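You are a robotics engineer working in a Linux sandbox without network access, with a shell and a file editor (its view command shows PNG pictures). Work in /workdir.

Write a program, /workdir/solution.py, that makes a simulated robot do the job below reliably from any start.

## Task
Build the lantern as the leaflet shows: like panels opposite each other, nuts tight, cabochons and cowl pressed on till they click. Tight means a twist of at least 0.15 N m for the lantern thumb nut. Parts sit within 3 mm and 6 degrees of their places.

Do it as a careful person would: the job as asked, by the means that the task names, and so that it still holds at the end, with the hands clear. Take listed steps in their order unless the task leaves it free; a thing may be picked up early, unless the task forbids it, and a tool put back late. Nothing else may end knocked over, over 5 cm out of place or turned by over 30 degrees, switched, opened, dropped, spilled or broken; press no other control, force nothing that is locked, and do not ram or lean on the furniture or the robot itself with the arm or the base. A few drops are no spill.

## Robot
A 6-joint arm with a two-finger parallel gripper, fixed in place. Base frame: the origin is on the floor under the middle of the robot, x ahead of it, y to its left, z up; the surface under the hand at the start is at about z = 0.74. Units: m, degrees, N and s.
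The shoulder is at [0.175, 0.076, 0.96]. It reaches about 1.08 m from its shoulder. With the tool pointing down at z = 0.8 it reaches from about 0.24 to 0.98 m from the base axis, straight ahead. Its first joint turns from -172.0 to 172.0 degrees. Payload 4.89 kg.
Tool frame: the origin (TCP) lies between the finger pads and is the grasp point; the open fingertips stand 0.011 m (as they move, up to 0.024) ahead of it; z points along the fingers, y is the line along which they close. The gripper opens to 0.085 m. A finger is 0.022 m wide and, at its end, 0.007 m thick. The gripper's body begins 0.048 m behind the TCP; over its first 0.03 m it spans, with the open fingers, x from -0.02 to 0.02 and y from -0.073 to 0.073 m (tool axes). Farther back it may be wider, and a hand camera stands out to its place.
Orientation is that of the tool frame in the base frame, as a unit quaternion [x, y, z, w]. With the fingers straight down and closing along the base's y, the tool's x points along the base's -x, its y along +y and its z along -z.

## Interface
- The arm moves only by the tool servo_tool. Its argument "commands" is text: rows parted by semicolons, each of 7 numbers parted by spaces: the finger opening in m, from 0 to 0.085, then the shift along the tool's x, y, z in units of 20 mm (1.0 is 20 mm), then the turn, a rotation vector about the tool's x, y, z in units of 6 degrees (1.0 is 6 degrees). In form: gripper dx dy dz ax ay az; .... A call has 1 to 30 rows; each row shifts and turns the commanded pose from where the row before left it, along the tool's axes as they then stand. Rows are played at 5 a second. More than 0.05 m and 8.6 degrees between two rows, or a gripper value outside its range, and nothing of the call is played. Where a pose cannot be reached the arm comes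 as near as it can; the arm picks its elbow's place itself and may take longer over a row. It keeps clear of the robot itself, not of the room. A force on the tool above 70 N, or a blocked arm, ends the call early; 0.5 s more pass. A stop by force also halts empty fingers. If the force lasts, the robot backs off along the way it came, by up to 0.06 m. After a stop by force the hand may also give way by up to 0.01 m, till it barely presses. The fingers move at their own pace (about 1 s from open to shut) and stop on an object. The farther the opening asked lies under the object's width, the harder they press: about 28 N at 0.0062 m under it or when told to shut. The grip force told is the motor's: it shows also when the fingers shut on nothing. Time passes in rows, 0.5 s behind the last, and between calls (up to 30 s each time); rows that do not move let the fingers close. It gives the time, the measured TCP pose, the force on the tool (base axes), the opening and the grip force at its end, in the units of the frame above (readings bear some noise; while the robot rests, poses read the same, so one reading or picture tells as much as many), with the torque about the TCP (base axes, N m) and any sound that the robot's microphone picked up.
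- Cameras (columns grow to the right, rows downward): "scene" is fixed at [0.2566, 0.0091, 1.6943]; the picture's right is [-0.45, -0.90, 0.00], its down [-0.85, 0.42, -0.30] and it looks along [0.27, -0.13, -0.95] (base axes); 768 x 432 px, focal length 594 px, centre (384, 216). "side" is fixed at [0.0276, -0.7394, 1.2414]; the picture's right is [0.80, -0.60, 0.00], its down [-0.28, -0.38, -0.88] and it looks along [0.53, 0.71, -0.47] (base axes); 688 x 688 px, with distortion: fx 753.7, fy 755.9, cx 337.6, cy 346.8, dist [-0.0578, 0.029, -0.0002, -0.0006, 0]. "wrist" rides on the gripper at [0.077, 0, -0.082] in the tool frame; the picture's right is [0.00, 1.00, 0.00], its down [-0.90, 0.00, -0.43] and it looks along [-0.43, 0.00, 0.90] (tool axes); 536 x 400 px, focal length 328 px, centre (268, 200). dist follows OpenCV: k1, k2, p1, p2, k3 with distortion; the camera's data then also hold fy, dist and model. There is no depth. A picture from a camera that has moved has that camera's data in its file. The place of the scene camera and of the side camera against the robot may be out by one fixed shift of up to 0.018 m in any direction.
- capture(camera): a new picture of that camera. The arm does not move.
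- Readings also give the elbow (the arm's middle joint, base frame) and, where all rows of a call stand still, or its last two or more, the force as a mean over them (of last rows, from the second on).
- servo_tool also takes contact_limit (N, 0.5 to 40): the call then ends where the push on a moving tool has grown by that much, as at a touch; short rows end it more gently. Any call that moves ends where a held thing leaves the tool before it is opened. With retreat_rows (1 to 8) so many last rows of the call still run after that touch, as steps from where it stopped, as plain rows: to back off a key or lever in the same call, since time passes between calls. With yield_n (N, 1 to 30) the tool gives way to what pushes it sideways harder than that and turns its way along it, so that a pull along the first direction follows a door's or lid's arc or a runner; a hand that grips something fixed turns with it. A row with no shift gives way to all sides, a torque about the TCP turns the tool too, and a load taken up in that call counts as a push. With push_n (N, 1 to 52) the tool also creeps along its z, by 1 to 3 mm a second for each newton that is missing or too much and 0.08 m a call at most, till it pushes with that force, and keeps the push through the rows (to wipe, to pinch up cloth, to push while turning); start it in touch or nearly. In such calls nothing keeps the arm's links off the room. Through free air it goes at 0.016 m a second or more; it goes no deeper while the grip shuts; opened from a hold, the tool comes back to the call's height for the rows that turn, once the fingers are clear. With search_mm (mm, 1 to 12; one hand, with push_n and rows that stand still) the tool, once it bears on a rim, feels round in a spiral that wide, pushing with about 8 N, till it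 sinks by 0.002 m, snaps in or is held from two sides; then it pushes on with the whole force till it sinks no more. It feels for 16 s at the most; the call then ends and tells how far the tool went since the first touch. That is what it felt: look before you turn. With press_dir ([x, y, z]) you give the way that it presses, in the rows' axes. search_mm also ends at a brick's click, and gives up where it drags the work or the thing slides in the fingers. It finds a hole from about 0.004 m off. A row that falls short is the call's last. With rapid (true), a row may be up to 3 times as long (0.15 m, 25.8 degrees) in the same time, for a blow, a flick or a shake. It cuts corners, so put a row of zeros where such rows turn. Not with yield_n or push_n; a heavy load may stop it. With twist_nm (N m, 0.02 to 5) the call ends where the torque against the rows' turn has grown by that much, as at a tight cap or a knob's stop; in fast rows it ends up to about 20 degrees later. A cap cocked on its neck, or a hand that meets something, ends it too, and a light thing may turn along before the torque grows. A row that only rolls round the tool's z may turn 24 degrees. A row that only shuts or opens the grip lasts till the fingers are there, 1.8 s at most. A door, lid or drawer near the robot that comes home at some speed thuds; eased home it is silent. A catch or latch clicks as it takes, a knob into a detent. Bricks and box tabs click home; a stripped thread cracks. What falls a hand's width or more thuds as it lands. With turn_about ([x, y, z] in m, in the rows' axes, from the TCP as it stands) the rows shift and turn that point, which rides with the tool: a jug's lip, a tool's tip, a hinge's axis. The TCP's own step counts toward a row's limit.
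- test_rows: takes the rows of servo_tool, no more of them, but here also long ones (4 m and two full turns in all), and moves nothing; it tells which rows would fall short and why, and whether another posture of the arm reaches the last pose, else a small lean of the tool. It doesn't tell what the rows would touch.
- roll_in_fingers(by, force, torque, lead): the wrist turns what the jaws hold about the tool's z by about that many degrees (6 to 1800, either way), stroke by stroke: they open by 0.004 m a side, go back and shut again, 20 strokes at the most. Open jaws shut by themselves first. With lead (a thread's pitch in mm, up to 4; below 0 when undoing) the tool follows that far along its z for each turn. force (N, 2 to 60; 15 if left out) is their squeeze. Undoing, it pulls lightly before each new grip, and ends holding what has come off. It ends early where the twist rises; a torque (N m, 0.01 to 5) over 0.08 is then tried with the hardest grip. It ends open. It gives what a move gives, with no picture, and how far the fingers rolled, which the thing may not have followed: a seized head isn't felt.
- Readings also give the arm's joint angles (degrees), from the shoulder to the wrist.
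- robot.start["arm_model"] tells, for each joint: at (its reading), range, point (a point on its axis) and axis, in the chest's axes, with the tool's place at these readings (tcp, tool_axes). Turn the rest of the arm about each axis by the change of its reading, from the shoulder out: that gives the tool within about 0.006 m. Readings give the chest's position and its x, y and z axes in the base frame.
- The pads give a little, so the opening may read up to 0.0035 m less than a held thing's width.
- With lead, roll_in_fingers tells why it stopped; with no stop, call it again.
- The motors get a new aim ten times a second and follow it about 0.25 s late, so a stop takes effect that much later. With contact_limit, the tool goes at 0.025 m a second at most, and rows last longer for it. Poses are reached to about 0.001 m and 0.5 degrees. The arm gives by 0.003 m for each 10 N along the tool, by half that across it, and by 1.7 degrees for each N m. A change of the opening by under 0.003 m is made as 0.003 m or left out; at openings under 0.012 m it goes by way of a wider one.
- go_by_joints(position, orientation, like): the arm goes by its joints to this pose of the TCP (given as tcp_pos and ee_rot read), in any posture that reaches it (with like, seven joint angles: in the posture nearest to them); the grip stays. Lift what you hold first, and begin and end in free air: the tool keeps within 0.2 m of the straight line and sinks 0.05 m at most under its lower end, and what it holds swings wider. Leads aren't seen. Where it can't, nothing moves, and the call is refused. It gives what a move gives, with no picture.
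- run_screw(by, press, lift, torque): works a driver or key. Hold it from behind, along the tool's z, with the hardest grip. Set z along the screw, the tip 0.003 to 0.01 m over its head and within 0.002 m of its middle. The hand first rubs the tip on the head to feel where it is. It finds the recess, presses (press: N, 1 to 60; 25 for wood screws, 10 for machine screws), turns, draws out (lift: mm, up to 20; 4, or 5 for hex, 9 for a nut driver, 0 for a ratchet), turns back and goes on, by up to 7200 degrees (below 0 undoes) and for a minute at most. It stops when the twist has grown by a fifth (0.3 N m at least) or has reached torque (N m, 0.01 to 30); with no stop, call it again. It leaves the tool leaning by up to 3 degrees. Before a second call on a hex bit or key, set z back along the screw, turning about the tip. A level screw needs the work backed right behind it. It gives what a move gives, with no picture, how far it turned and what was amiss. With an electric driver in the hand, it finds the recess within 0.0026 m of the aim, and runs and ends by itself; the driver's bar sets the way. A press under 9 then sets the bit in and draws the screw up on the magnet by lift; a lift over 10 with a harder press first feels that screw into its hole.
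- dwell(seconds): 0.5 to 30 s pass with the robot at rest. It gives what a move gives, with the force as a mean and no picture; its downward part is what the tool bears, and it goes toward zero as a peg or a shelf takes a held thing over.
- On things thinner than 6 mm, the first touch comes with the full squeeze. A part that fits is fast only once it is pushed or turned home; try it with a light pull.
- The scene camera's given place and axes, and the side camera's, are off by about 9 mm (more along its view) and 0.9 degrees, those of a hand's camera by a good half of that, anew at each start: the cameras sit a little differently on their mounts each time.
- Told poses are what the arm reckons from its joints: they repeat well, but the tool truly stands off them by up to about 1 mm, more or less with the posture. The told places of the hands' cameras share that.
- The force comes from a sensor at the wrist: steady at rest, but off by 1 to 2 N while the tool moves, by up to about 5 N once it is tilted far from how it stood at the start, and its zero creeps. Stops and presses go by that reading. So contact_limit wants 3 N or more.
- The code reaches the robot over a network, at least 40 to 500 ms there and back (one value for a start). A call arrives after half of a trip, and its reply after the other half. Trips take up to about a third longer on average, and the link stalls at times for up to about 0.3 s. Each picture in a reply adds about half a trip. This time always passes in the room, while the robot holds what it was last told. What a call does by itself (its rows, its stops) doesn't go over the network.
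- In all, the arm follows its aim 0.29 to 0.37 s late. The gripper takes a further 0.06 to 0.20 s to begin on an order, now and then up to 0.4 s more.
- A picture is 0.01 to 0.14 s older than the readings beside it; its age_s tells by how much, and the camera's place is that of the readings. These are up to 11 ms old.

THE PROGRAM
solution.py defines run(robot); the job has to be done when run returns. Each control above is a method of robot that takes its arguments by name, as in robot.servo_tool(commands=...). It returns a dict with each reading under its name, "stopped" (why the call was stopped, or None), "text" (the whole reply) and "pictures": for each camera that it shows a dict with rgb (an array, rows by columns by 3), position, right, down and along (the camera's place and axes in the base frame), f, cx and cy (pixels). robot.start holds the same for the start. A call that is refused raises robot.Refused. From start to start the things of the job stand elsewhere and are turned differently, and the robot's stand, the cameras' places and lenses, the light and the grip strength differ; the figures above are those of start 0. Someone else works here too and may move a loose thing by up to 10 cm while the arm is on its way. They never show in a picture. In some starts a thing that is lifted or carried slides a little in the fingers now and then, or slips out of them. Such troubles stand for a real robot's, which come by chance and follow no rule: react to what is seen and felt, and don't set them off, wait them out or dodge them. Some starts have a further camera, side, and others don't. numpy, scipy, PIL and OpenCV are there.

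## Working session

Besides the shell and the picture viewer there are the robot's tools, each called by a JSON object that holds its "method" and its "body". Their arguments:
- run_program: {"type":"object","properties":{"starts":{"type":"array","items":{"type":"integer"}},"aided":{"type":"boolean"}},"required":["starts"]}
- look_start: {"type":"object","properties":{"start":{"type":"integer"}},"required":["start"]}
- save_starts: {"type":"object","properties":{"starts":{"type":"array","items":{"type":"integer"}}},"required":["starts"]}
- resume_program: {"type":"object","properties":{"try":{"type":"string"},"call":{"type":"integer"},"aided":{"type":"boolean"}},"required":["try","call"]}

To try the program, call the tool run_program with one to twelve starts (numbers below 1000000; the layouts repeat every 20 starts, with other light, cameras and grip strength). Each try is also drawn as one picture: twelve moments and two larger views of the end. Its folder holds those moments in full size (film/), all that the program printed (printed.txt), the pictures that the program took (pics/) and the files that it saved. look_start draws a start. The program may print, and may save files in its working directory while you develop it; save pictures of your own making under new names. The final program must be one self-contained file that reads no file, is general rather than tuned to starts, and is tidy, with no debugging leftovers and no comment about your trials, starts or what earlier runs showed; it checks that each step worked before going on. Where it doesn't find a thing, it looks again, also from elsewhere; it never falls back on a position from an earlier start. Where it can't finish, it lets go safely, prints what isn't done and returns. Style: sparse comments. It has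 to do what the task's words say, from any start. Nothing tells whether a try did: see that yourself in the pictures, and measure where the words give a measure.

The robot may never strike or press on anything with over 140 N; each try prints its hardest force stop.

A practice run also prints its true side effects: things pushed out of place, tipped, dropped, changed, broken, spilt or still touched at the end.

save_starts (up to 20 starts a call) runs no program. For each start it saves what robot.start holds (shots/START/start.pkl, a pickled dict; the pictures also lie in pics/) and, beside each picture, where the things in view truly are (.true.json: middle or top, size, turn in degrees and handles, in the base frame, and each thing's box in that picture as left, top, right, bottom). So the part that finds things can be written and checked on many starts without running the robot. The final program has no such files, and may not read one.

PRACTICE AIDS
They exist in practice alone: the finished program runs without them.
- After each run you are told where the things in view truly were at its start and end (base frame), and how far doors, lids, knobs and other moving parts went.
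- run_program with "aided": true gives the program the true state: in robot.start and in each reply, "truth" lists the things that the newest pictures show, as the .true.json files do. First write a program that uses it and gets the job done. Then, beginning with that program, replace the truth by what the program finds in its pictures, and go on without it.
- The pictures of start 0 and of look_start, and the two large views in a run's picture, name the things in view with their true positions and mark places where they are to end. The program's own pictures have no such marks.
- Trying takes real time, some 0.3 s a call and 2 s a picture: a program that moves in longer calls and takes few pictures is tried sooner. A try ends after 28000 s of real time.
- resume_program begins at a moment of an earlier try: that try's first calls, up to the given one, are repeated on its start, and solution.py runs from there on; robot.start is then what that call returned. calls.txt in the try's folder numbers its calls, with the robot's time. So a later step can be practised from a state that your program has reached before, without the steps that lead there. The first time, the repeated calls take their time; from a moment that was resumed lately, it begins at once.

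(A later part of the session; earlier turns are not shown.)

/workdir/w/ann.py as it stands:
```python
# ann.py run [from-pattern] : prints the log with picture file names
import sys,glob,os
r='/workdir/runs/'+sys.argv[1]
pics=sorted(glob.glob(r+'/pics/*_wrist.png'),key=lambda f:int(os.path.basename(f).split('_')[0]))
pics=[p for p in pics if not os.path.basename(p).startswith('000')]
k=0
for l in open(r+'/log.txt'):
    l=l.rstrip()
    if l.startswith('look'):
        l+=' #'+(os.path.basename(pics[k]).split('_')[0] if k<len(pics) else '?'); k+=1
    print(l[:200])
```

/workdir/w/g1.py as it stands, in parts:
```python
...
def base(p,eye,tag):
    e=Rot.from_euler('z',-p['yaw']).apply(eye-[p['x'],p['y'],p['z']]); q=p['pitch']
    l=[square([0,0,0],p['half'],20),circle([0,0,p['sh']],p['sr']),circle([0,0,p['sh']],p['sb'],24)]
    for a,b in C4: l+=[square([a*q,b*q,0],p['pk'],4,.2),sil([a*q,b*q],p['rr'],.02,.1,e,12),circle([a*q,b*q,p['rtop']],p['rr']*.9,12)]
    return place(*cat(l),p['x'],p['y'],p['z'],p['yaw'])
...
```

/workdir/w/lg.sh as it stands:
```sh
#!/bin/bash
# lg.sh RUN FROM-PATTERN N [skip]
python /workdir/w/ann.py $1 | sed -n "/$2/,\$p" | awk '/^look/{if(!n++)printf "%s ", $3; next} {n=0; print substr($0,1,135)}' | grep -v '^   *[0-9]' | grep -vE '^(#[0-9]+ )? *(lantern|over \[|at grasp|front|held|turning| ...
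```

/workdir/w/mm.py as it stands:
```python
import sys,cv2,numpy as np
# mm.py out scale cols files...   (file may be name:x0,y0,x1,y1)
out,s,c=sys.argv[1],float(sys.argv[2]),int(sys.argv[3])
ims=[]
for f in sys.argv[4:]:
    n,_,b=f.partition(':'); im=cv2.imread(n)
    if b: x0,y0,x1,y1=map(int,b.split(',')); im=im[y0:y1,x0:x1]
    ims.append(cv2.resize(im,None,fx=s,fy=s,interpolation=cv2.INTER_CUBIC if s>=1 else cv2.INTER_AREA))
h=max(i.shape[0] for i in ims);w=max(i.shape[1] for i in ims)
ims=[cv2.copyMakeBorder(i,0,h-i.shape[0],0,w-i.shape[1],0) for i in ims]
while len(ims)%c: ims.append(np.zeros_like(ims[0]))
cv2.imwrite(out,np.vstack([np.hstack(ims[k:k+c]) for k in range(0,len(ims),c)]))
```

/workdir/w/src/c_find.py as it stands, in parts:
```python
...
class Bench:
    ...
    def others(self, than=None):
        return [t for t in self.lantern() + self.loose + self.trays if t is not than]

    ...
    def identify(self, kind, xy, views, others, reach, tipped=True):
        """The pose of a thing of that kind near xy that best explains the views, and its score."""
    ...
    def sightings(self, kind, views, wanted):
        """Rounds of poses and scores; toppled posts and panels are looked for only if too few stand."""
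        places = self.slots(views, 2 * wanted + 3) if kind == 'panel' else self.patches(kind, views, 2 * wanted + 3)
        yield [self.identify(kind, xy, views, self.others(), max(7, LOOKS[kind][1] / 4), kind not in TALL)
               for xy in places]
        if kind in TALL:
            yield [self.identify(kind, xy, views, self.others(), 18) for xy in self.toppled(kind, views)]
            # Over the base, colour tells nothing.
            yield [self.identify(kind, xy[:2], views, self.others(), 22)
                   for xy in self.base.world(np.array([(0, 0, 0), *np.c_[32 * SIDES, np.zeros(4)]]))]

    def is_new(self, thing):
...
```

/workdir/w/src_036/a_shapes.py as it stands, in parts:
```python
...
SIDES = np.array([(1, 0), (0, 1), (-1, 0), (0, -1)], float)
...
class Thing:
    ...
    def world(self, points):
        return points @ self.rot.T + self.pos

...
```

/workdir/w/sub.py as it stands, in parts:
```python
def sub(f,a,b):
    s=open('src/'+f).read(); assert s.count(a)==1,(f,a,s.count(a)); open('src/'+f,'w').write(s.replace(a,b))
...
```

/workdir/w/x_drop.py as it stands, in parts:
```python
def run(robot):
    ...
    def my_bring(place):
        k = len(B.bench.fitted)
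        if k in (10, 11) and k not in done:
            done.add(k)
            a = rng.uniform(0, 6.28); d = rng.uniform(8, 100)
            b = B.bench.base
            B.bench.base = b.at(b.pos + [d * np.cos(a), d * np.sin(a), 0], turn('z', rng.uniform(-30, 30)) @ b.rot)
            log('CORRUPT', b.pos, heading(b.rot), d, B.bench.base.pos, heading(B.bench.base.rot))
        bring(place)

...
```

View /workdir/w/a.png

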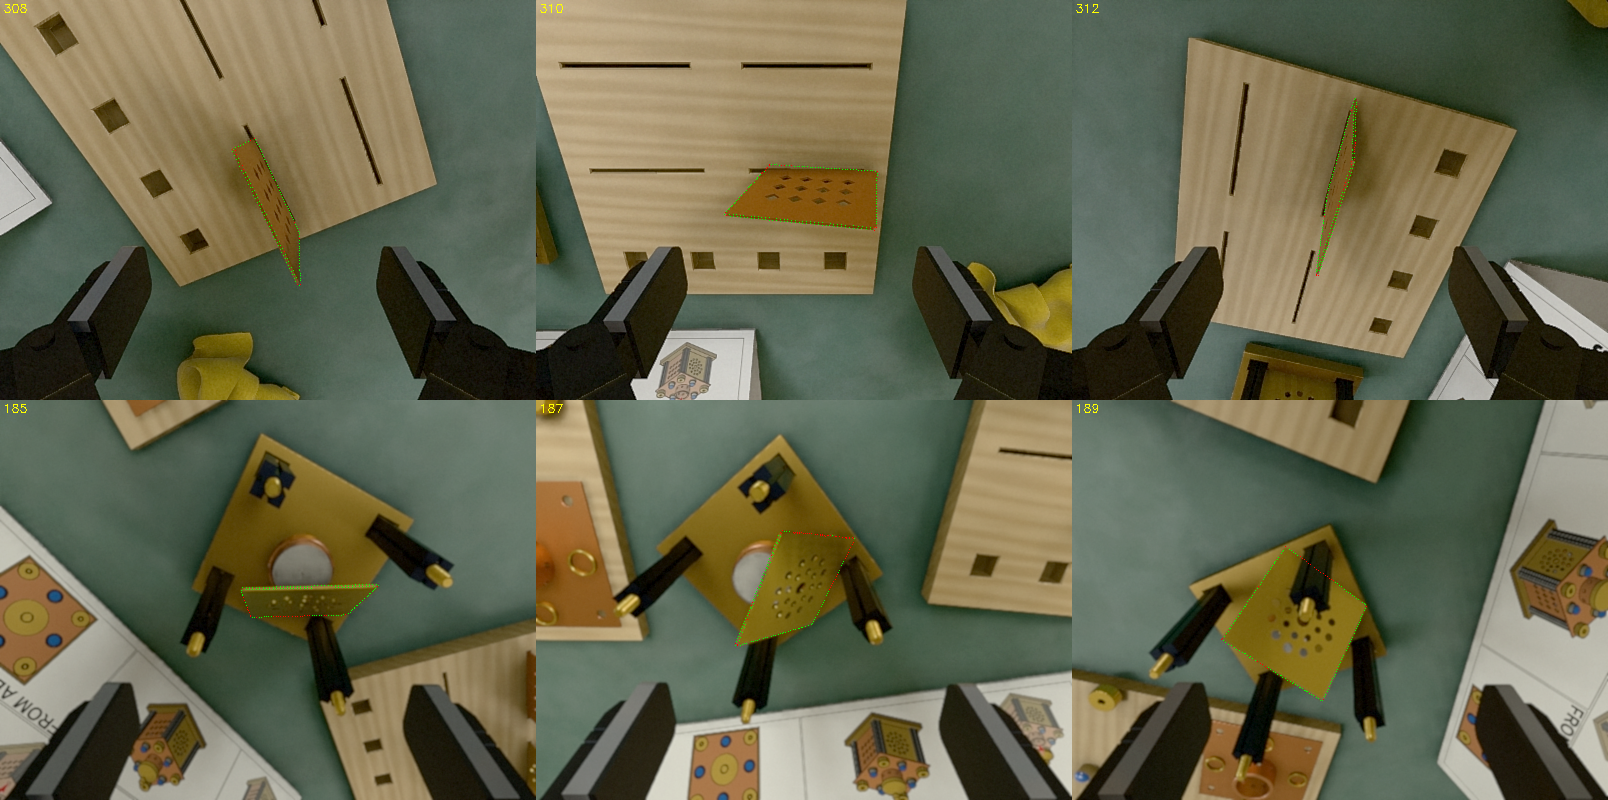

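```bash
cd /workdir/w; cat > p2.py <<'E'
from sub import *
sub('c_find.py',"""            # Over the base, colour tells nothing.
            yield [self.identify(kind, xy[:2], views, self.others(), 22)
                   for xy in self.base.world(np.array([(0, 0, 0), *np.c_[32 * SIDES, np.zeros(4)]]))]
""","""        # Over the base, a panel's colour tells nothing.
        if kind == 'panel':
            yield [self.identify(kind, self.base.world(np.array([x, y, 0]))[:2], views, self.others(), 22)
                   for x, y in ((0, 0), *32 * SIDES)]
""")
s=open('x_drop.py').read()
s=s.replace("k in (10, 11) and","False and").replace(">= 12:",">= 10:")
open('x_drop.py','w').write(s)
E
python p2.py; ./build.sh x_drop.py
```

```text
2032 solution.py
```

{"method": "run_program", "body": {"starts": [2,8,10,11,12,13,14,16]}}

```text
start 2: the program ran to its end; ended at 974 s after 537 calls; force stops 0; side effects: none; picture: runs/040_start2/film.png
truly, at the start (base frame, m): lantern base middle [0.548, -0.101, 0.796], turned 177.0 degrees; grooved post middle [0.606, 0.196, 0.788], turned -90.0 degrees; grooved post middle [0.606, 0.142, 0.788], turned -90.0 degrees; grooved post middle [0.606, 0.088, 0.788], turned -90.0 degrees; grooved post middle [0.606, 0.034, 0.788], turned -90.0 degrees; brass lantern panel middle [0.456, 0.172, 0.785], turned -90.0 degrees; brass lantern panel middle [0.526, 0.058, 0.785], turned -90.0 degrees; copper lantern panel middle [0.456, 0.058, 0.785], turned -90.0 degrees; copper lantern panel middle [0.526, 0.172, 0.785], turned -90.0 degrees; candle cup middle [0.542, -0.438, 0.754], turned -90.0 degrees; tea light middle [0.612, -0.464, 0.762], turned -25.0 degrees; lantern roof middle [0.588, -0.312, 0.765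], turned -90.0 degrees; lantern thumb nut middle [0.473, -0.206, 0.747], turned 40.0 degrees; resin cabochon middle [0.412, -0.315, 0.762], turned -90.0 degrees; lantern thumb nut middle [0.478, -0.318, 0.761], turned -90.0 degrees; resin cabochon middle [0.412, -0.362, 0.762], turned -90.0 degrees
truly, at the end (base frame, m): lantern base middle [0.548, -0.101, 0.796], turned 177.0 degrees; grooved post middle [0.595, -0.058, 0.794], turned -93.0 degrees; grooved post middle [0.591, -0.148, 0.794], turned -93.0 degrees; grooved post middle [0.5, -0.144, 0.794], turned -93.0 degrees; grooved post middle [0.505, -0.054, 0.794], turned -92.0 degrees; brass lantern panel middle [0.545, -0.146, 0.795], turned -3.0 degrees; brass lantern panel middle [0.551, -0.056, 0.795], turned -3.0 degrees; copper lantern panel middle [0.503, -0.099, 0.795], turned -93.0 degrees; copper lantern panel middle [0.593, -0.104, 0.795], turned -93.0 degrees; candle cup middle [0.548, -0.101, 0.776], turned -93.0 degrees; tea light middle [0.548, -0.101, 0.786], turned -27.0 degrees; lantern roof middle [0.588, -0.312, 0.765], turned -90.0 degrees; lantern thumb nut middle [0.473, -0.206, 0.747], turned 40.0 degrees; resin cabochon middle [0.412, -0.315, 0.762], turned -90.0 degrees; lantern thumb nut middle [0.478, -0.318, 0.761], turned -90.0 degrees; resin cabochon middle [0.412, -0.362, 0.762], turned -90.0 degrees
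Setback: dropped on purpose
Setback: dropped on purpose
Setback: dropped on purpose
Stopped: harness done
left 10 drops 3

start 8: the program ran to its end; ended at 1041 s after 673 calls; force stops 0; side effects: none; picture: runs/040_start8/film.png
truly, at the start (base frame, m): lantern base middle [0.704, -0.262, 0.796], turned -119.0 degrees; grooved post middle [0.745, 0.04, 0.788], turned -96.0 degrees; grooved post middle [0.739, -0.014, 0.788], turned -96.0 degrees; grooved post middle [0.733, -0.067, 0.788], turned -96.0 degrees; grooved post middle [0.727, -0.121, 0.788], turned -96.0 degrees; brass lantern panel middle [0.593, 0.033, 0.785], turned -96.0 degrees; brass lantern panel middle [0.65, -0.088, 0.785], turned -96.0 degrees; copper lantern panel middle [0.58, -0.081, 0.785], turned -96.0 degrees; copper lantern panel middle [0.663, 0.025, 0.785], turned -96.0 degrees; candle cup middle [0.691, -0.586, 0.754], turned -89.0 degrees; tea light middle [0.769, -0.585, 0.762], turned -89.0 degrees; lantern roof middle [0.735, -0.46, 0.765], turned -89.0 degrees; lantern thumb nut middle [0.624, -0.413, 0.761], turned -89.0 degrees; resin cabochon middle [0.583, -0.484, 0.762], turned -11.0 degrees; lantern thumb nut middle [0.625, -0.467, 0.761], turned -89.0 degrees; resin cabochon middle [0.572, -0.526, 0.762], turned 71.0 degrees
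truly, at the end (base frame, m): lantern base middle [0.704, -0.262, 0.796], turned -119.0 degrees; grooved post middle [0.765, -0.244, 0.794], turned -119.0 degrees; grooved post middle [0.722, -0.323, 0.794], turned -119.0 degrees; grooved post middle [0.643, -0.28, 0.794], turned -119.0 degrees; grooved post middle [0.686, -0.201, 0.794], turned -119.0 degrees; brass lantern panel middle [0.682, -0.302, 0.795], turned -29.0 degrees; brass lantern panel middle [0.725, -0.223, 0.795], turned -29.0 degrees; copper lantern panel middle [0.743, -0.283, 0.795], turned -119.0 degrees; copper lantern panel middle [0.665, -0.241, 0.795], turned -119.0 degrees; candle cup middle [0.704, -0.262, 0.776], turned -88.0 degrees; tea light middle [0.705, -0.262, 0.786], turned -119.0 degrees; lantern roof middle [0.735, -0.46, 0.765], turned -89.0 degrees; lantern thumb nut middle [0.624, -0.413, 0.761], turned -89.0 degrees; resin cabochon middle [0.583, -0.484, 0.762], turned -11.0 degrees; lantern thumb nut middle [0.625, -0.467, 0.761], turned -89.0 degrees; resin cabochon middle [0.572, -0.526, 0.762], turned 71.0 degrees
Setback: the tea light is not where it was
Setback: dropped on purpose
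Setback: dropped on purpose
Stopped: harness done
left 10 drops 2

start 10: the program ran to its end; ended at 1975 s after 3196 calls; force stops 0; side effects: none; picture: runs/040_start10/film.png
truly, at the start (base frame, m): lantern base middle [0.588, -0.176, 0.796], turned -142.0 degrees; grooved post middle [0.604, 0.146, 0.788], turned -95.0 degrees; grooved post middle [0.599, 0.093, 0.788], turned -95.0 degrees; grooved post middle [0.594, 0.039, 0.788], turned -95.0 degrees; grooved post middle [0.589, -0.015, 0.788], turned -95.0 degrees; brass lantern panel middle [0.453, 0.136, 0.785], turned -95.0 degrees; brass lantern panel middle [0.512, 0.016, 0.785], turned -95.0 degrees; copper lantern panel middle [0.443, 0.023, 0.785], turned -95.0 degrees; copper lantern panel middle [0.523, 0.13, 0.785], turned -95.0 degrees; candle cup middle [0.542, -0.488, 0.754], turned -90.0 degrees; tea light middle [0.62, -0.461, 0.762], turned -27.0 degrees; lantern roof middle [0.588, -0.362, 0.765], turned -90.0 degrees; lantern thumb nut middle [0.478, -0.314, 0.761], turned -90.0 degrees; resin cabochon middle [0.444, -0.438, 0.762], turned 103.0 degrees; lantern thumb nut middle [0.488, -0.378, 0.761], turned -72.0 degrees; resin cabochon middle [0.412, -0.412, 0.762], turned -90.0 degrees
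truly, at the end (base frame, m): lantern base middle [0.588, -0.176, 0.796], turned -142.0 degrees; grooved post middle [0.651, -0.183, 0.794], turned -51.0 degrees; grooved post middle [0.581, -0.239, 0.794], turned -52.0 degrees; grooved post middle [0.525, -0.169, 0.794], turned -141.0 degrees; grooved post middle [0.595, -0.112, 0.794], turned -52.0 degrees; brass lantern panel middle [0.624, -0.148, 0.795], turned -52.0 degrees; brass lantern panel middle [0.553, -0.204, 0.795], turned 129.0 degrees; copper lantern panel middle [0.616, -0.212, 0.795], turned -142.0 degrees; copper lantern panel middle [0.559, -0.141, 0.795], turned -141.0 degrees; candle cup middle [0.587, -0.176, 0.776], turned -98.0 degrees; tea light middle [0.586, -0.176, 0.786], turned -31.0 degrees; lantern roof middle [0.588, -0.362, 0.765], turned -90.0 degrees; lantern thumb nut middle [0.478, -0.314, 0.761], turned -90.0 degrees; resin cabochon middle [0.444, -0.438, 0.762], turned 103.0 degrees; lantern thumb nut middle [0.488, -0.378, 0.761], turned -72.0 degrees; resin cabochon middle [0.412, -0.412, 0.762], turned -90.0 degrees
Setback: dropped on purpose
Setback: dropped on purpose
Setback: dropped on purpose
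Stopped: harness done
left 10 drops 3

start 11: the program ran to its end; ended at 752 s after 479 calls; force stops 0; side effects: none; picture: runs/040_start11/film.png
truly, at the start (base frame, m): lantern base middle [0.538, -0.128, 0.796], turned -109.0 degrees; grooved post middle [0.556, 0.196, 0.788], turned -90.0 degrees; grooved post middle [0.556, 0.142, 0.788], turned -90.0 degrees; grooved post middle [0.556, 0.088, 0.788], turned -90.0 degrees; grooved post middle [0.556, 0.034, 0.788], turned -90.0 degrees; brass lantern panel middle [0.406, 0.172, 0.785], turned -90.0 degrees; brass lantern panel middle [0.476, 0.058, 0.785], turned -90.0 degrees; copper lantern panel middle [0.406, 0.058, 0.785], turned -90.0 degrees; copper lantern panel middle [0.476, 0.172, 0.785], turned -90.0 degrees; candle cup middle [0.495, -0.44, 0.754], turned -94.0 degrees; tea light middle [0.573, -0.445, 0.762], turned -94.0 degrees; lantern roof middle [0.54, -0.296, 0.765], turned -85.0 degrees; lantern thumb nut middle [0.443, -0.262, 0.761], turned -94.0 degrees; resin cabochon middle [0.4, -0.302, 0.762], turned -18.0 degrees; lantern thumb nut middle [0.439, -0.316, 0.761], turned -94.0 degrees; resin cabochon middle [0.37, -0.355, 0.762], turned -94.0 degrees
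truly, at the end (base frame, m): lantern base middle [0.538, -0.128, 0.796], turned -109.0 degrees; grooved post middle [0.595, -0.1, 0.794], turned -108.0 degrees; grooved post middle [0.566, -0.186, 0.794], turned -109.0 degrees; grooved post middle [0.481, -0.156, 0.794], turned -108.0 degrees; grooved post middle [0.51, -0.071, 0.794], turned -111.0 degrees; brass lantern panel middle [0.524, -0.171, 0.795], turned -19.0 degrees; brass lantern panel middle [0.552, -0.086, 0.795], turned -19.0 degrees; copper lantern panel middle [0.495, -0.114, 0.795], turned -109.0 degrees; copper lantern panel middle [0.58, -0.143, 0.795], turned -108.0 degrees; candle cup middle [0.538, -0.129, 0.776], turned -97.0 degrees; tea light middle [0.538, -0.129, 0.786], turned -98.0 degrees; lantern roof middle [0.54, -0.296, 0.765], turned -85.0 degrees; lantern thumb nut middle [0.443, -0.262, 0.761], turned -94.0 degrees; resin cabochon middle [0.4, -0.302, 0.762], turned -18.0 degrees; lantern thumb nut middle [0.439, -0.316, 0.761], turned -94.0 degrees; resin cabochon middle [0.37, -0.355, 0.762], turned -94.0 degrees
Setback: dropped on purpose
Setback: dropped on purpose
Setback: dropped on purpose
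Stopped: harness done
left 10 drops 3

start 12: the program ran to its end; ended at 925 s after 337 calls; force stops 0; side effects: none; picture: runs/040_start12/film.png
truly, at the start (base frame, m): lantern base middle [0.465, -0.107, 0.796], turned -84.0 degrees; grooved post middle [0.528, 0.184, 0.788], turned -96.0 degrees; grooved post middle [0.522, 0.13, 0.788], turned -96.0 degrees; grooved post middle [0.517, 0.076, 0.788], turned -96.0 degrees; grooved post middle [0.511, 0.023, 0.788], turned -96.0 degrees; brass lantern panel middle [0.376, 0.175, 0.785], turned -96.0 degrees; brass lantern panel middle [0.435, 0.054, 0.785], turned -96.0 degrees; copper lantern panel middle [0.365, 0.061, 0.785], turned -96.0 degrees; copper lantern panel middle [0.446, 0.168, 0.785], turned -96.0 degrees; candle cup middle [0.492, -0.438, 0.754], turned -90.0 degrees; tea light middle [0.57, -0.438, 0.762], turned -90.0 degrees; lantern roof middle [0.535, -0.287, 0.765], turned 39.0 degrees; lantern thumb nut middle [0.428, -0.264, 0.761], turned -90.0 degrees; resin cabochon middle [0.366, -0.302, 0.762], turned -10.0 degrees; lantern thumb nut middle [0.428, -0.318, 0.761], turned -90.0 degrees; resin cabochon middle [0.362, -0.362, 0.762], turned -90.0 degrees
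truly, at the end (base frame, m): lantern base middle [0.465, -0.107, 0.796], turned -84.0 degrees; grooved post middle [0.514, -0.146, 0.794], turned -84.0 degrees; grooved post middle [0.425, -0.156, 0.794], turned -84.0 degrees; grooved post middle [0.415, -0.067, 0.794], turned -83.0 degrees; grooved post middle [0.505, -0.057, 0.794], turned -84.0 degrees; brass lantern panel middle [0.509, -0.101, 0.795], turned -84.0 degrees; brass lantern panel middle [0.421, -0.112, 0.795], turned -84.0 degrees; copper lantern panel middle [0.47, -0.151, 0.795], turned -174.0 degrees; copper lantern panel middle [0.46, -0.062, 0.795], turned -173.0 degrees; candle cup middle [0.465, -0.107, 0.776], turned -84.0 degrees; tea light middle [0.465, -0.107, 0.786], turned -84.0 degrees; lantern roof middle [0.535, -0.287, 0.765], turned 39.0 degrees; lantern thumb nut middle [0.428, -0.264, 0.761], turned -90.0 degrees; resin cabochon middle [0.366, -0.302, 0.762], turned -10.0 degrees; lantern thumb nut middle [0.428, -0.318, 0.761], turned -90.0 degrees; resin cabochon middle [0.362, -0.362, 0.762], turned -90.0 degrees
Setback: stopped in row 7: the held thing left the tool; the commanded pose is now the measured one
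Setback: there is no room to take the panel
Setback: the panel is not where it was
Setback: dropped on purpose
Setback: there is no room to take the panel
Setback: the panel is not where it was
Setback: dropped on purpose
Stopped: harness done
left 10 drops 2

start 13: the program ran to its end; ended at 2573 s after 1463 calls; force stops 0; side effects: none; picture: runs/040_start13/film.png
truly, at the start (base frame, m): lantern base middle [0.627, -0.269, 0.796], turned -39.0 degrees; grooved post middle [0.651, 0.045, 0.788], turned -95.0 degrees; grooved post middle [0.646, -0.009, 0.788], turned -95.0 degrees; grooved post middle [0.642, -0.063, 0.788], turned -95.0 degrees; grooved post middle [0.637, -0.117, 0.788], turned -95.0 degrees; brass lantern panel middle [0.5, 0.034, 0.785], turned -95.0 degrees; brass lantern panel middle [0.559, -0.085, 0.785], turned -95.0 degrees; copper lantern panel middle [0.49, -0.079, 0.785], turned -95.0 degrees; copper lantern panel middle [0.57, 0.028, 0.785], turned -95.0 degrees; candle cup middle [0.592, -0.595, 0.754], turned -89.0 degrees; tea light middle [0.67, -0.593, 0.762], turned -89.0 degrees; lantern roof middle [0.636, -0.468, 0.765], turned -89.0 degrees; lantern thumb nut middle [0.543, -0.417, 0.761], turned 173.0 degrees; resin cabochon middle [0.46, -0.474, 0.762], turned -89.0 degrees; lantern thumb nut middle [0.514, -0.464, 0.761], turned 54.0 degrees; resin cabochon middle [0.482, -0.508, 0.762], turned -32.0 degrees
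truly, at the end (base frame, m): lantern base middle [0.627, -0.269, 0.796], turned -39.0 degrees; grooved post middle [0.69, -0.262, 0.794], turned -129.0 degrees; grooved post middle [0.633, -0.332, 0.794], turned -129.0 degrees; grooved post middle [0.563, -0.275, 0.794], turned -128.0 degrees; grooved post middle [0.62, -0.205, 0.794], turned -128.0 degrees; brass lantern panel middle [0.599, -0.303, 0.795], turned 141.0 degrees; brass lantern panel middle [0.655, -0.234, 0.795], turned -39.0 degrees; copper lantern panel middle [0.592, -0.24, 0.795], turned -129.0 degrees; copper lantern panel middle [0.639, 0.141, 0.741], turned 60.0 degrees; candle cup middle [0.627, -0.269, 0.776], turned -83.0 degrees; tea light middle [0.627, -0.268, 0.786], turned -83.0 degrees; lantern roof middle [0.636, -0.468, 0.765], turned -89.0 degrees; lantern thumb nut middle [0.543, -0.417, 0.761], turned 173.0 degrees; resin cabochon middle [0.46, -0.474, 0.762], turned -89.0 degrees; lantern thumb nut middle [0.514, -0.464, 0.761], turned 54.0 degrees; resin cabochon middle [0.482, -0.508, 0.762], turned -32.0 degrees
Setback: dropped on purpose
Setback: dropped on purpose
Setback: dropped on purpose
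Setback: no panel was found
Setback: no panel was found
Setback: no panel was found
Setback: no panel was found
Setback: no panel was found
Setback: no panel was found
Setback: no panel was found
Setback: no panel was found
Setback: no panel was found
Setback: no panel was found
Setback: no panel was found
Setback: no panel was found
Stopped: the panel could not be fitted
left 11 drops 3

start 14: the program ran to its end; ended at 1072 s after 667 calls; force stops 0; side effects: none; picture: runs/040_start14/film.png
truly, at the start (base frame, m): lantern base middle [0.693, -0.204, 0.796], turned 175.0 degrees; grooved post middle [0.717, 0.141, 0.788], turned -91.0 degrees; grooved post middle [0.716, 0.087, 0.788], turned -91.0 degrees; grooved post middle [0.715, 0.033, 0.788], turned -91.0 degrees; grooved post middle [0.714, -0.021, 0.788], turned -91.0 degrees; brass lantern panel middle [0.566, 0.119, 0.785], turned -91.0 degrees; brass lantern panel middle [0.635, 0.004, 0.785], turned -91.0 degrees; copper lantern panel middle [0.565, 0.005, 0.785], turned -91.0 degrees; copper lantern panel middle [0.636, 0.118, 0.785], turned -91.0 degrees; candle cup middle [0.642, -0.487, 0.754], turned -89.0 degrees; tea light middle [0.72, -0.486, 0.762], turned -89.0 degrees; lantern roof middle [0.686, -0.36, 0.765], turned -89.0 degrees; lantern thumb nut middle [0.575, -0.314, 0.761], turned -89.0 degrees; resin cabochon middle [0.51, -0.366, 0.762], turned -89.0 degrees; lantern thumb nut middle [0.593, -0.365, 0.761], turned 81.0 degrees; resin cabochon middle [0.533, -0.406, 0.762], turned -56.0 degrees
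truly, at the end (base frame, m): lantern base middle [0.693, -0.204, 0.796], turned 175.0 degrees; grooved post middle [0.742, -0.163, 0.794], turned -94.0 degrees; grooved post middle [0.735, -0.252, 0.794], turned -96.0 degrees; grooved post middle [0.644, -0.245, 0.794], turned -95.0 degrees; grooved post middle [0.652, -0.155, 0.794], turned -94.0 degrees; brass lantern panel middle [0.689, -0.249, 0.795], turned -5.0 degrees; brass lantern panel middle [0.697, -0.159, 0.795], turned -4.0 degrees; copper lantern panel middle [0.649, -0.201, 0.795], turned -95.0 degrees; copper lantern panel middle [0.739, -0.208, 0.795], turned -95.0 degrees; candle cup middle [0.694, -0.204, 0.776], turned -94.0 degrees; tea light middle [0.693, -0.204, 0.786], turned -94.0 degrees; lantern roof middle [0.686, -0.36, 0.765], turned -89.0 degrees; lantern thumb nut middle [0.575, -0.314, 0.761], turned -89.0 degrees; resin cabochon middle [0.51, -0.366, 0.762], turned -89.0 degrees; lantern thumb nut middle [0.593, -0.365, 0.761], turned 81.0 degrees; resin cabochon middle [0.533, -0.406, 0.762], turned -56.0 degrees
Setback: dropped on purpose
Setback: dropped on purpose
Setback: dropped on purpose
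Stopped: harness done
left 10 drops 3

start 16: the program ran to its end; ended at 3958 s after 1603 calls; force stops 0; side effects: none; picture: runs/040_start16/film.png
truly, at the start (base frame, m): lantern base middle [0.641, -0.207, 0.796], turned 66.0 degrees; grooved post middle [0.627, 0.095, 0.788], turned -90.0 degrees; grooved post middle [0.628, 0.041, 0.788], turned -90.0 degrees; grooved post middle [0.628, -0.013, 0.788], turned -90.0 degrees; grooved post middle [0.629, -0.067, 0.788], turned -90.0 degrees; brass lantern panel middle [0.478, 0.07, 0.785], turned -90.0 degrees; brass lantern panel middle [0.549, -0.044, 0.785], turned -90.0 degrees; copper lantern panel middle [0.479, -0.044, 0.785], turned -90.0 degrees; copper lantern panel middle [0.548, 0.07, 0.785], turned -90.0 degrees; candle cup middle [0.591, -0.54, 0.754], turned -91.0 degrees; tea light middle [0.669, -0.541, 0.762], turned -91.0 degrees; lantern roof middle [0.638, -0.415, 0.765], turned -91.0 degrees; lantern thumb nut middle [0.529, -0.366, 0.761], turned -91.0 degrees; resin cabochon middle [0.462, -0.416, 0.762], turned -91.0 degrees; lantern thumb nut middle [0.528, -0.42, 0.761], turned -91.0 degrees; resin cabochon middle [0.462, -0.463, 0.762], turned -91.0 degrees
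truly, at the end (base frame, m): lantern base middle [0.641, -0.207, 0.796], turned 66.0 degrees; grooved post middle [0.701, -0.185, 0.794], turned -114.0 degrees; grooved post middle [0.664, -0.266, 0.794], turned -114.0 degrees; grooved post middle [0.582, -0.229, 0.794], turned -116.0 degrees; grooved post middle [0.619, -0.147, 0.794], turned -114.0 degrees; brass lantern panel middle [0.623, -0.248, 0.795], turned -24.0 degrees; brass lantern panel middle [0.661, -0.166, 0.795], turned -24.0 degrees; copper lantern panel middle [0.585, -0.407, 0.767], turned -106.0 degrees; copper lantern panel middle [0.601, -0.188, 0.795], turned -114.0 degrees; candle cup middle [0.642, -0.207, 0.776], turned -85.0 degrees; tea light middle [0.641, -0.207, 0.786], turned -84.0 degrees; lantern roof middle [0.638, -0.415, 0.765], turned -91.0 degrees; lantern thumb nut middle [0.529, -0.366, 0.761], turned -91.0 degrees; resin cabochon middle [0.462, -0.416, 0.762], turned -91.0 degrees; lantern thumb nut middle [0.528, -0.422, 0.761], turned -90.0 degrees; resin cabochon middle [0.456, -0.453, 0.762], turned -95.0 degrees
Setback: dropped on purpose
Setback: the panel did not come between the fingers
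Setback: dropped on purpose
Setback: the panel is not where it was
Setback: the panel is not where it was
Setback: the panel is not where it was
Setback: the panel is not where it was
Setback: the panel is not where it was
Setback: the panel is not where it was
Setback: the panel is not where it was
Setback: the panel is not where it was
Setback: the panel is not where it was
Setback: the panel is not where it was
Stopped: the panel could not be fitted
left 11 drops 2
```

```bash
cd /workdir/w; python ann.py 040_start13 | tac | sed '/DROP/q' | tac | awk '/^look/{printf "%s ", $3; next} {print substr($0,1,140)}' | grep -vE '(lantern|over \[|at grasp|held|in place)' | head -14; echo =====; ./lg.sh 040_start16 DROP 45 | cut -c1-150
```

```text
DROP [605.4 -91.9 965. ] 454.4 0.0
SETBACK dropped on purpose 454.4 [605.4 -91.9 965. ] 0.0
#274 #276 #278 #281 #283 #285   close look [ 516.27 -227.16  749.8 ] 84.05 [0.1  0.99 0.1 ] 0.88
#288 #290 #293   front (np.float64(344.0), np.float64(0.0))
  plan table 740.13 False 44 [ 516.27 -227.16  108.24] [ 357.5 -396.   180. ] [39.  0.  0.  0.  0.  0.  0.  0.  0.  0.  0.  0.]
  slide 5 5 44 (array([ 516.27249343, -227.1629184 ,  762.21501194]), array([-0.,  0.]))
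  pushed 6 {} [-31.6  -16.55  -9.61] [-0.3 -0.2  2. ]
#495 #497 #499   close look [ 512.58 -222.38  741.09] 89.8 [-0.01  1.    0.  ] 0.84
  front (np.float64(344.0), np.float64(0.0))
  plan table 740.13 True 44 [ 512.58 -222.38  108.54] [ 357.5 -396.   180. ] [8. 0. 0. 0. 0. 0. 0. 0. 0. 0. 0. 0.]
  slide 25 25 44 (array([ 512.58184578, -222.37755567,  762.21501194]), array([-30.,   0.]))
  pushed 6 {} [-154.83 -174.6     0.1 ] [ 0.6 -2.   3.9]
  MISSED [-0.2  1.5 -2.8] [ 0.1 -0.6 -0.7]
#702 #704 #706   close look [ 355.9  -387.27  741.41] 89.29 [0.   1.   0.01] 0.83
=====
DROP [ 600.5 -188.4  964.3] 400.1 0.0
SETBACK dropped on purpose 400.1 [ 600.5 -188.4  964.3] 0.0
#242   confirm panel [549.71  70.52 744.37] [0.74 0.11 0.23] 2.5 0.4 0.66
  lowered 0.2 [ 0.51 -0.02] [-0.3  1.   3.5]
== panel 482.0
#271   found panel [ 592.91 -455.65  754.  ] 81 0.64 True
#287   close look [ 552.16 -454.33  765.5 ] 81.02 [-0.08  0.98  0.16] 0.6
  plan tray 754.25 False 15 [ 552.16 -454.33   -2.69] [ 442.94 -500.59   -0.68] [529. 336. 187. 209. 257. 286. 312. 264. 260. 225. 178.
  slide 4 4 44 (array([ 552.1570482 , -454.33441699,  776.32930784]), array([-30.,   0.]))
  pushed 6 {} [-22.19 -24.25   0.89] [3.8 2.  6.9]
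#317   close look [ 530.78 -476.5   766.25] 80.3 [-0.09  0.98  0.17] 0.66
  scoop [ 491.06 -476.74  801.43] 18 76.41 60 62.38
  scooped stopped in row 10: the force on the tool changed by as much as was asked; the commanded pose now lies on the row's line, as f
SETBACK the panel did not come between the fingers 637.1 [ 464.  -475.5  816. ] 60.8
#335   found panel [ 571.63 -478.91  759.31] 80 0.69 True
#342   close look [ 530.62 -476.56  766.29] 80.32 [-0.09  0.98  0.17] 0.66
  plan tray 754.25 False 15 [ 530.62 -476.56   -4.14] [ 442.94 -500.59   -0.68] [192. 247. 260. 303. 303. 258. 242. 196. 153. 128. 129.
  slide 4 4 16 (array([ 543.46344987, -490.24697444,  778.69317689]), array([-15.,   0.]))
  pushed 6 {} [-20.13  -5.4    0.1 ] [ 2.2 -0.6  6.6]
#374   close look [ 507.41 -485.05  765.7 ] 89.73 [0.25 0.97 0.  ] 0.68
  plan tray 754.25 False 15 [ 507.41 -485.05    6.63] [ 443.13 -484.59   -0.68] [297. 307. 268. 262. 200. 157. 128. 128. 128. 128.]
  slide 4 4 16 (array([ 508.88441232, -497.55199267,  778.69317689]), array([75.,  0.]))
  pushed 6 {} [-17.91   1.37  -0.2 ] [1.3 0.5 5.3]
#404   close look [ 486.05 -483.16  766.21] 86.16 [-0.19 -0.98  0.07] 0.7
  plan tray 754.25 False 15 [ 486.05 -483.16   10.45] [ 443.13 -484.59   -0.68] [310. 233. 170. 133. 128. 128. 128.]
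  slide 4 4 16 (array([ 502.26116446, -493.14189194,  778.69317689]), array([30.,  0.]))
  pushed 6 {} [-22.54   1.51  -1.3 ] [-0.2 -1.9  4.7]
#436   close look [ 462.49 -481.13  765.48] 86.86 [-0.18 -0.98  0.05] 0.71
  plan tray 754.25 False 14 [ 462.49 -481.13    9.67] [ 442.94 -500.59   -0.68] [139. 134. 136. 136.]
  slide 4 4 16 (array([ 448.70617475, -483.47624925,  778.69317689]), array([45.,  0.]))
  pushed 6 {} [-19.08 -16.89  -5.1 ] [0.  1.2 2.9]
#464   close look [ 454.89 -489.23  763.69] 89.84 [-0.19 -0.98  0.  ] 0.77
  scoop [ 427.89 -500.51  798.52] 27 -101.91 84 63.71
  scooped None 1.9 [ 1.2 -0.8  2.8] [-0.09  0.61 -0.12]
  stood [-0.38  0.12  6.6 ] [-0.1  0.1  0.1] 1.3
DROP [ 612.4 -322.9  964.3] 959.7 0.0
SETBACK dropped on purpose 959.7 [ 612.4 -322.9  964.3] 0.0
#490   found panel [ 538.62 -392.33  752.91] 72 0.54 True
#497   close look [ 585.96 -407.08  768.55] 72.58 [0.02 0.95 0.3 ] 0.82
  plan tray 754.25 False 15 [ 585.96 -407.08  163.8 ] [ 503.71 -354.8    89.32] [1243. 1076.  801.  616.  455.  440.  373.  247.  216. 
  slide 4 4 16 (array([ 560.36051594, -378.6773865 ,  780.9811468 ]), array([ 30., -20.]))
  pushed 6 {'press_dir': [0.3405198083984379, -0.00046525619747420164, 0.9402372273128516]} [-10.43  31.4   -6.2 ] [-0.3  0.4  6.3]
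#529   close look [ 585.74 -406.97  768.86] 72.28 [0.02 0.95 0.3 ] 0.86
  plan tray 754.25 False 15 [ 585.74 -406.97  163.81] [ 503.71 -354.8    89.32] [1246. 1066.  789.  605.  440.  427.  361.  227.  212. 
  slide 4 4 16 (array([ 560.1682636 , -378.61304272,  780.9811468 ]), array([ 30., -20.]))
```

```bash
cd /workdir/w; ./lg.sh 040_start12 "SETBACK stopped" 30 | cut -c1-150; echo; ./lg.sh 040_start10 DROP 50 | cut -c1-150
```

```text
SETBACK stopped in row 7: the held thing left the tool; the commanded pose is now the measured one 355.4 [436.9  55.3 965.3] 0.0
#182   found panel [439.63  54.7  744.11] 3 0.61 True
#188   close look [364.85  62.29 785.14] 3.11 [0.   0.05 1.  ] 0.72
SETBACK there is no room to take the panel 380.7 [437.1  46.8 891.3] 84.8
#198   confirm panel [377.46 175.44 743.67] [ 0.27 -0.49 -0.33] 2.2 -5.8 0.56
  lowered -0.5 [-0.5 -0.1] [-1.1 -0.4  3.4]
== panel 460.1
#220   confirm panel [446.89 168.65 743.18] [-0.49 -0.13 -0.56] 2.2 -5.7 0.55
  lowered -1.0 [ 0.18 -0.08] [-0.8  0.3  0.8] stopped in row 5: the force on the tool changed by
== panel 506.8
#241   close look None None None 0
SETBACK the panel is not where it was 518.5 [362.8  70.9 891.5] 85.2
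#251   found panel [436.52  55.71 744.18] 4 0.82 True
#257   close look [439.82  55.39 784.92] 5.62 [-0.   0.1  1. ] 0.63
#264   confirm panel [435.53  54.84 744.12] [-0.23 -0.86  0.5 ] 5.2 -5.4 0.56
DROP [435.8  55.3 937.7] 611.4 0.0
SETBACK dropped on purpose 611.4 [435.8  55.3 937.7] 0.0
#277   found panel [436.64  55.77 744.13] 2 0.66 True
#284   close look [364.74  62.04 785.06] 3.21 [0.   0.06 1.  ] 0.61
SETBACK there is no room to take the panel 636.9 [431.   48.1 891.5] 85.2
#293   close look None None None 0
SETBACK the panel is not where it was 681.5 [362.2  70.6 891.2] 85.2
#302   found panel [436.78  55.6  743.92] 2 0.79 True
#308   close look [434.92  55.54 785.73] 2.4 [-0.   -0.04  1.  ] 0.58
#315   confirm panel [436.46  54.08 743.81] [-0.17 -1.16 -0.45] 2.3 -5.8 0.52
  lowered -0.2 [ 0.66 -0.1 ] [-0.3  0.8  1.6] stopped in row 6: the force on the tool changed by
== panel 808.1
#336   confirm panel [365.7   62.31 743.56] [ 0.31 -0.16 -0.55] 2.3 -5.8 0.57
DROP [365.   61.6 962. ] 832.0 0.0
SETBACK dropped on purpose 832.0 [365.   61.6 962. ] 0.0

DROP [ 622.8 -147.6  963. ] 298.6 0.0
SETBACK dropped on purpose 298.6 [ 622.8 -147.6  963. ] 0.0
#185   found panel [685.72 -82.5  744.65] 83 0.82 True
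#193   confirm panel [454.54 135.81 742.9 ] [ 0.13 -0.05 -0.16] 2.2 -5.3 0.66
  lowered 1.1 [-0.35 -0.04] [0.  0.1 0.9] stopped in row 6: the force on the tool changed by
== panel 371.4
#214   confirm panel [444.03  22.46 742.66] [ 0.81 -0.1  -0.41] 2.2 -5.2 0.63
DROP [ 539.7 -112.1  963.2] 391.7 0.0
SETBACK dropped on purpose 391.7 [ 539.7 -112.1  963.2] 0.0
#230   found panel [520.75 -69.65 743.86] 79 0.88 True
#237   confirm panel [524.05 129.22 742.69] [-0.1  -0.37 -0.37] 2.3 -5.2 0.63
  lowered 0.9 [ 0.03 -0.56] [ 0.  -0.3  0.2] stopped in row 7: the force on the tool changed by
== panel 466.2
#258   close look [ 673.24 -121.4   749.98] 81.7 [-0.05  0.99  0.14] 0.84
  plan table 739.12 False 38 [ 673.24 -121.4    71.45] [ 307.5 -588.   180. ] [184.  61.  16.   1.   0.   2.  12.  18.  38.  56.  58.  
  slide 7 7 16 (array([ 671.26238508, -117.26894149,  765.92250199]), array([-0., 25.]))
  pushed 6 {'press_dir': [-0.42405628410340684, -0.00021720352551719694, 0.905635810210173]} [14.41 -2.05 -2.2 ] [1.1 2.2 5. ]
#489   close look [ 687.42 -125.15  749.51] 83.53 [ 0.07 -0.99  0.11] 0.86
  plan table 739.12 False 38 [ 687.42 -125.15  265.57] [ 307.5 -588.   180. ] [80. 25.  4. 18. 30. 52. 52. 52. 65. 78. 65. 42.]
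  slide 6 6 16 (array([ 684.46927937, -126.82258405,  765.92250199]), array([-15.,  25.]))
  pushed 6 {'press_dir': [-0.42295083722974003, 0.00020105757014654484, 0.9061526079323038]} [  9.81 -15.48  -1.9 ] [0.5 3.4 6.1]
#714   close look [ 694.97 -139.73  749.39] 85.03 [ 0.09 -0.99  0.09] 0.86
  plan table 739.12 False 38 [ 694.97 -139.73   99.17] [ 307.5 -588.     0. ] [108.  44.  56.  77.  65.  47.  46.  47.  43.  31.  20.  
  slide 9 15 16 (array([ 687.25568162, -120.61872578,  765.92250199]), array([45., 25.]))
  pushed 6 {'press_dir': [-0.4213022436841212, 0.0015160719634187288, 0.9069190267011306]} [ 21.94 -62.29   1.6 ] [-0.1  2.8  5.9]
#939   close look [ 710.75 -202.02  748.57] 88.98 [0.15 0.99 0.02] 0.84
  plan table 739.12 False 38 [ 710.75 -202.02   83.95] [ 307.5 -588.     0. ] [47. 35. 24.  3.  0.  0.  0.  0.  0.  0.  0.  0.]
  slide 7 7 44 (array([ 710.75066099, -202.0168983 ,  761.2001969 ]), array([30.,  0.]))
  pushed 6 {} [ -7.95 -48.2  -11.3 ] [-1.7  1.1  7.1]
#1161   close look [ 711.27 -209.8   741.48] 89.42 [-0.03  1.    0.01] 0.82
  plan table 739.12 True 38 [ 711.27 -209.8    81.34] [ 307.5 -588.     0. ] [38. 24.  4.  1.  0.  0.  0.  0.  0.  0.  0.  0.]
  slide 97 97 44 (array([ 711.26914678, -209.800147  ,  761.2001969 ]), array([30.,  0.]))
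  pushed 6 {} [-403.34 -374.55   -0.4 ] [2.  1.4 5.2]
#1386   close look [ 313.49 -581.63  740.9 ] 89.08 [-0.01 -1.    0.02] 0.82
  scoop [ 284.84 -585.51  776.02] 27 -84.37 84 63.92
  scooped None 1.9 [0.2 2.4 2.1] [0.26 0.31 0.18]
  stood [ 0.52 -0.48 15.75] [-0.2  0.2  0. ] 1.1
DROP [ 354.8 -576.2  963.9] 1025.3 0.0
SETBACK dropped on purpose 1025.3 [ 354.8 -576.2  963.9] 0.0
#1411   found panel [ 387.73 -604.96  740.1 ] 80 0.81 True
#1418   close look [ 385.38 -564.2   748.82] 80.21 [ 0.05 -0.98  0.17] 0.84
  plan table 739.12 False 38 [ 385.38 -564.2    91.76] [ 307.5 -588.     0. ] [150.  27.   0.   0.   0.   0.   0.   0.   0.   0.   0.  
  slide 6 6 44 (array([ 385.38088687, -564.19653115,  761.2001969 ]), array([45.,  0.]))
  pushed 6 {} [-39.67 -16.17 -12.3 ] [0.2 0.2 3.3]
#1638   close look [ 379.13 -572.22  741.27] 89.42 [-0.02  1.    0.01] 0.84
  plan table 739.12 True 38 [ 379.13 -572.22  -91.27] [ 307.5 -588.  -180. ] [49.  0.  0.  0.  0.  0.  0.  0.  0.  0.  0.  0.]
  slide 14 14 44 (array([ 379.13461501, -572.21884677,  761.2001969 ]), array([45.,  0.]))
  pushed 6 {} [-70.93 -16.83  -0.31] [ 1.5 -0.2  4.7]
#1860   close look [ 317.51 -592.68  740.53] 89.25 [ 0.02 -1.    0.01] 0.82
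  plan table 739.12 True 36 [ 317.51 -592.68   29.3 ] [ 307.5 -636.     0. ] [0. 0. 0. 0. 0. 0. 0.]
```

```bash
cd /workdir/w; python ann.py 040_start13 | grep -A5 DROP | grep -E "DROP|look|found" | cut -c1-100 | head -14;  python ann.py 040_start13 | grep -B9 -m1 "no panel" | cut -c1-80
```

```text
DROP [560.4 -84.4 964.4] 286.6 0.0
look 85.0 #180
look 85.0 #182
look 85.0 #184
  found panel [561.07 -85.24 743.92] 2 0.69 True
DROP [ 583.5 -259.2  964.1] 361.6 0.0
look 85.0 #230
look 85.0 #232
look 85.0 #235
  found panel [ 503.97 -188.2   745.55] 85 0.9 True
DROP [605.4 -91.9 965. ] 454.4 0.0
look 85.0 #274
look 85.0 #276
look 85.0 #278
look 84.6 #974
look 84.6 #976
look 84.6 #980
look 84.6 #982
look 84.6 #984
look 84.6 #986
look 84.6 #988
look 84.6 #990
look 84.6 #992
SETBACK no panel was found 966.6 [ 420.5  270.  1080.1] 84.6
```

```bash
cd /workdir/w; P=../runs/040_start13/pics; python ann.py 040_start13 | grep -B22 -m1 "no panel" | cut -c1-80 | awk '{printf "%s ", $NF}'; python mm.py a.png 0.75 4 $P/274_wrist.png $P/276_wrist.png $P/278_wrist.png $P/976_wrist.png $P/986_wrist.png $P/988_wrist.png $P/990_wrist.png $P/992_wrist.png
```

```text
854.2 #948 #950 #952 #954 #956 #958 #960 #964 #966 #968 #970 #972 #974 #976 #980 #982 #984 #986 #988 #990 #992 84.6 
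```

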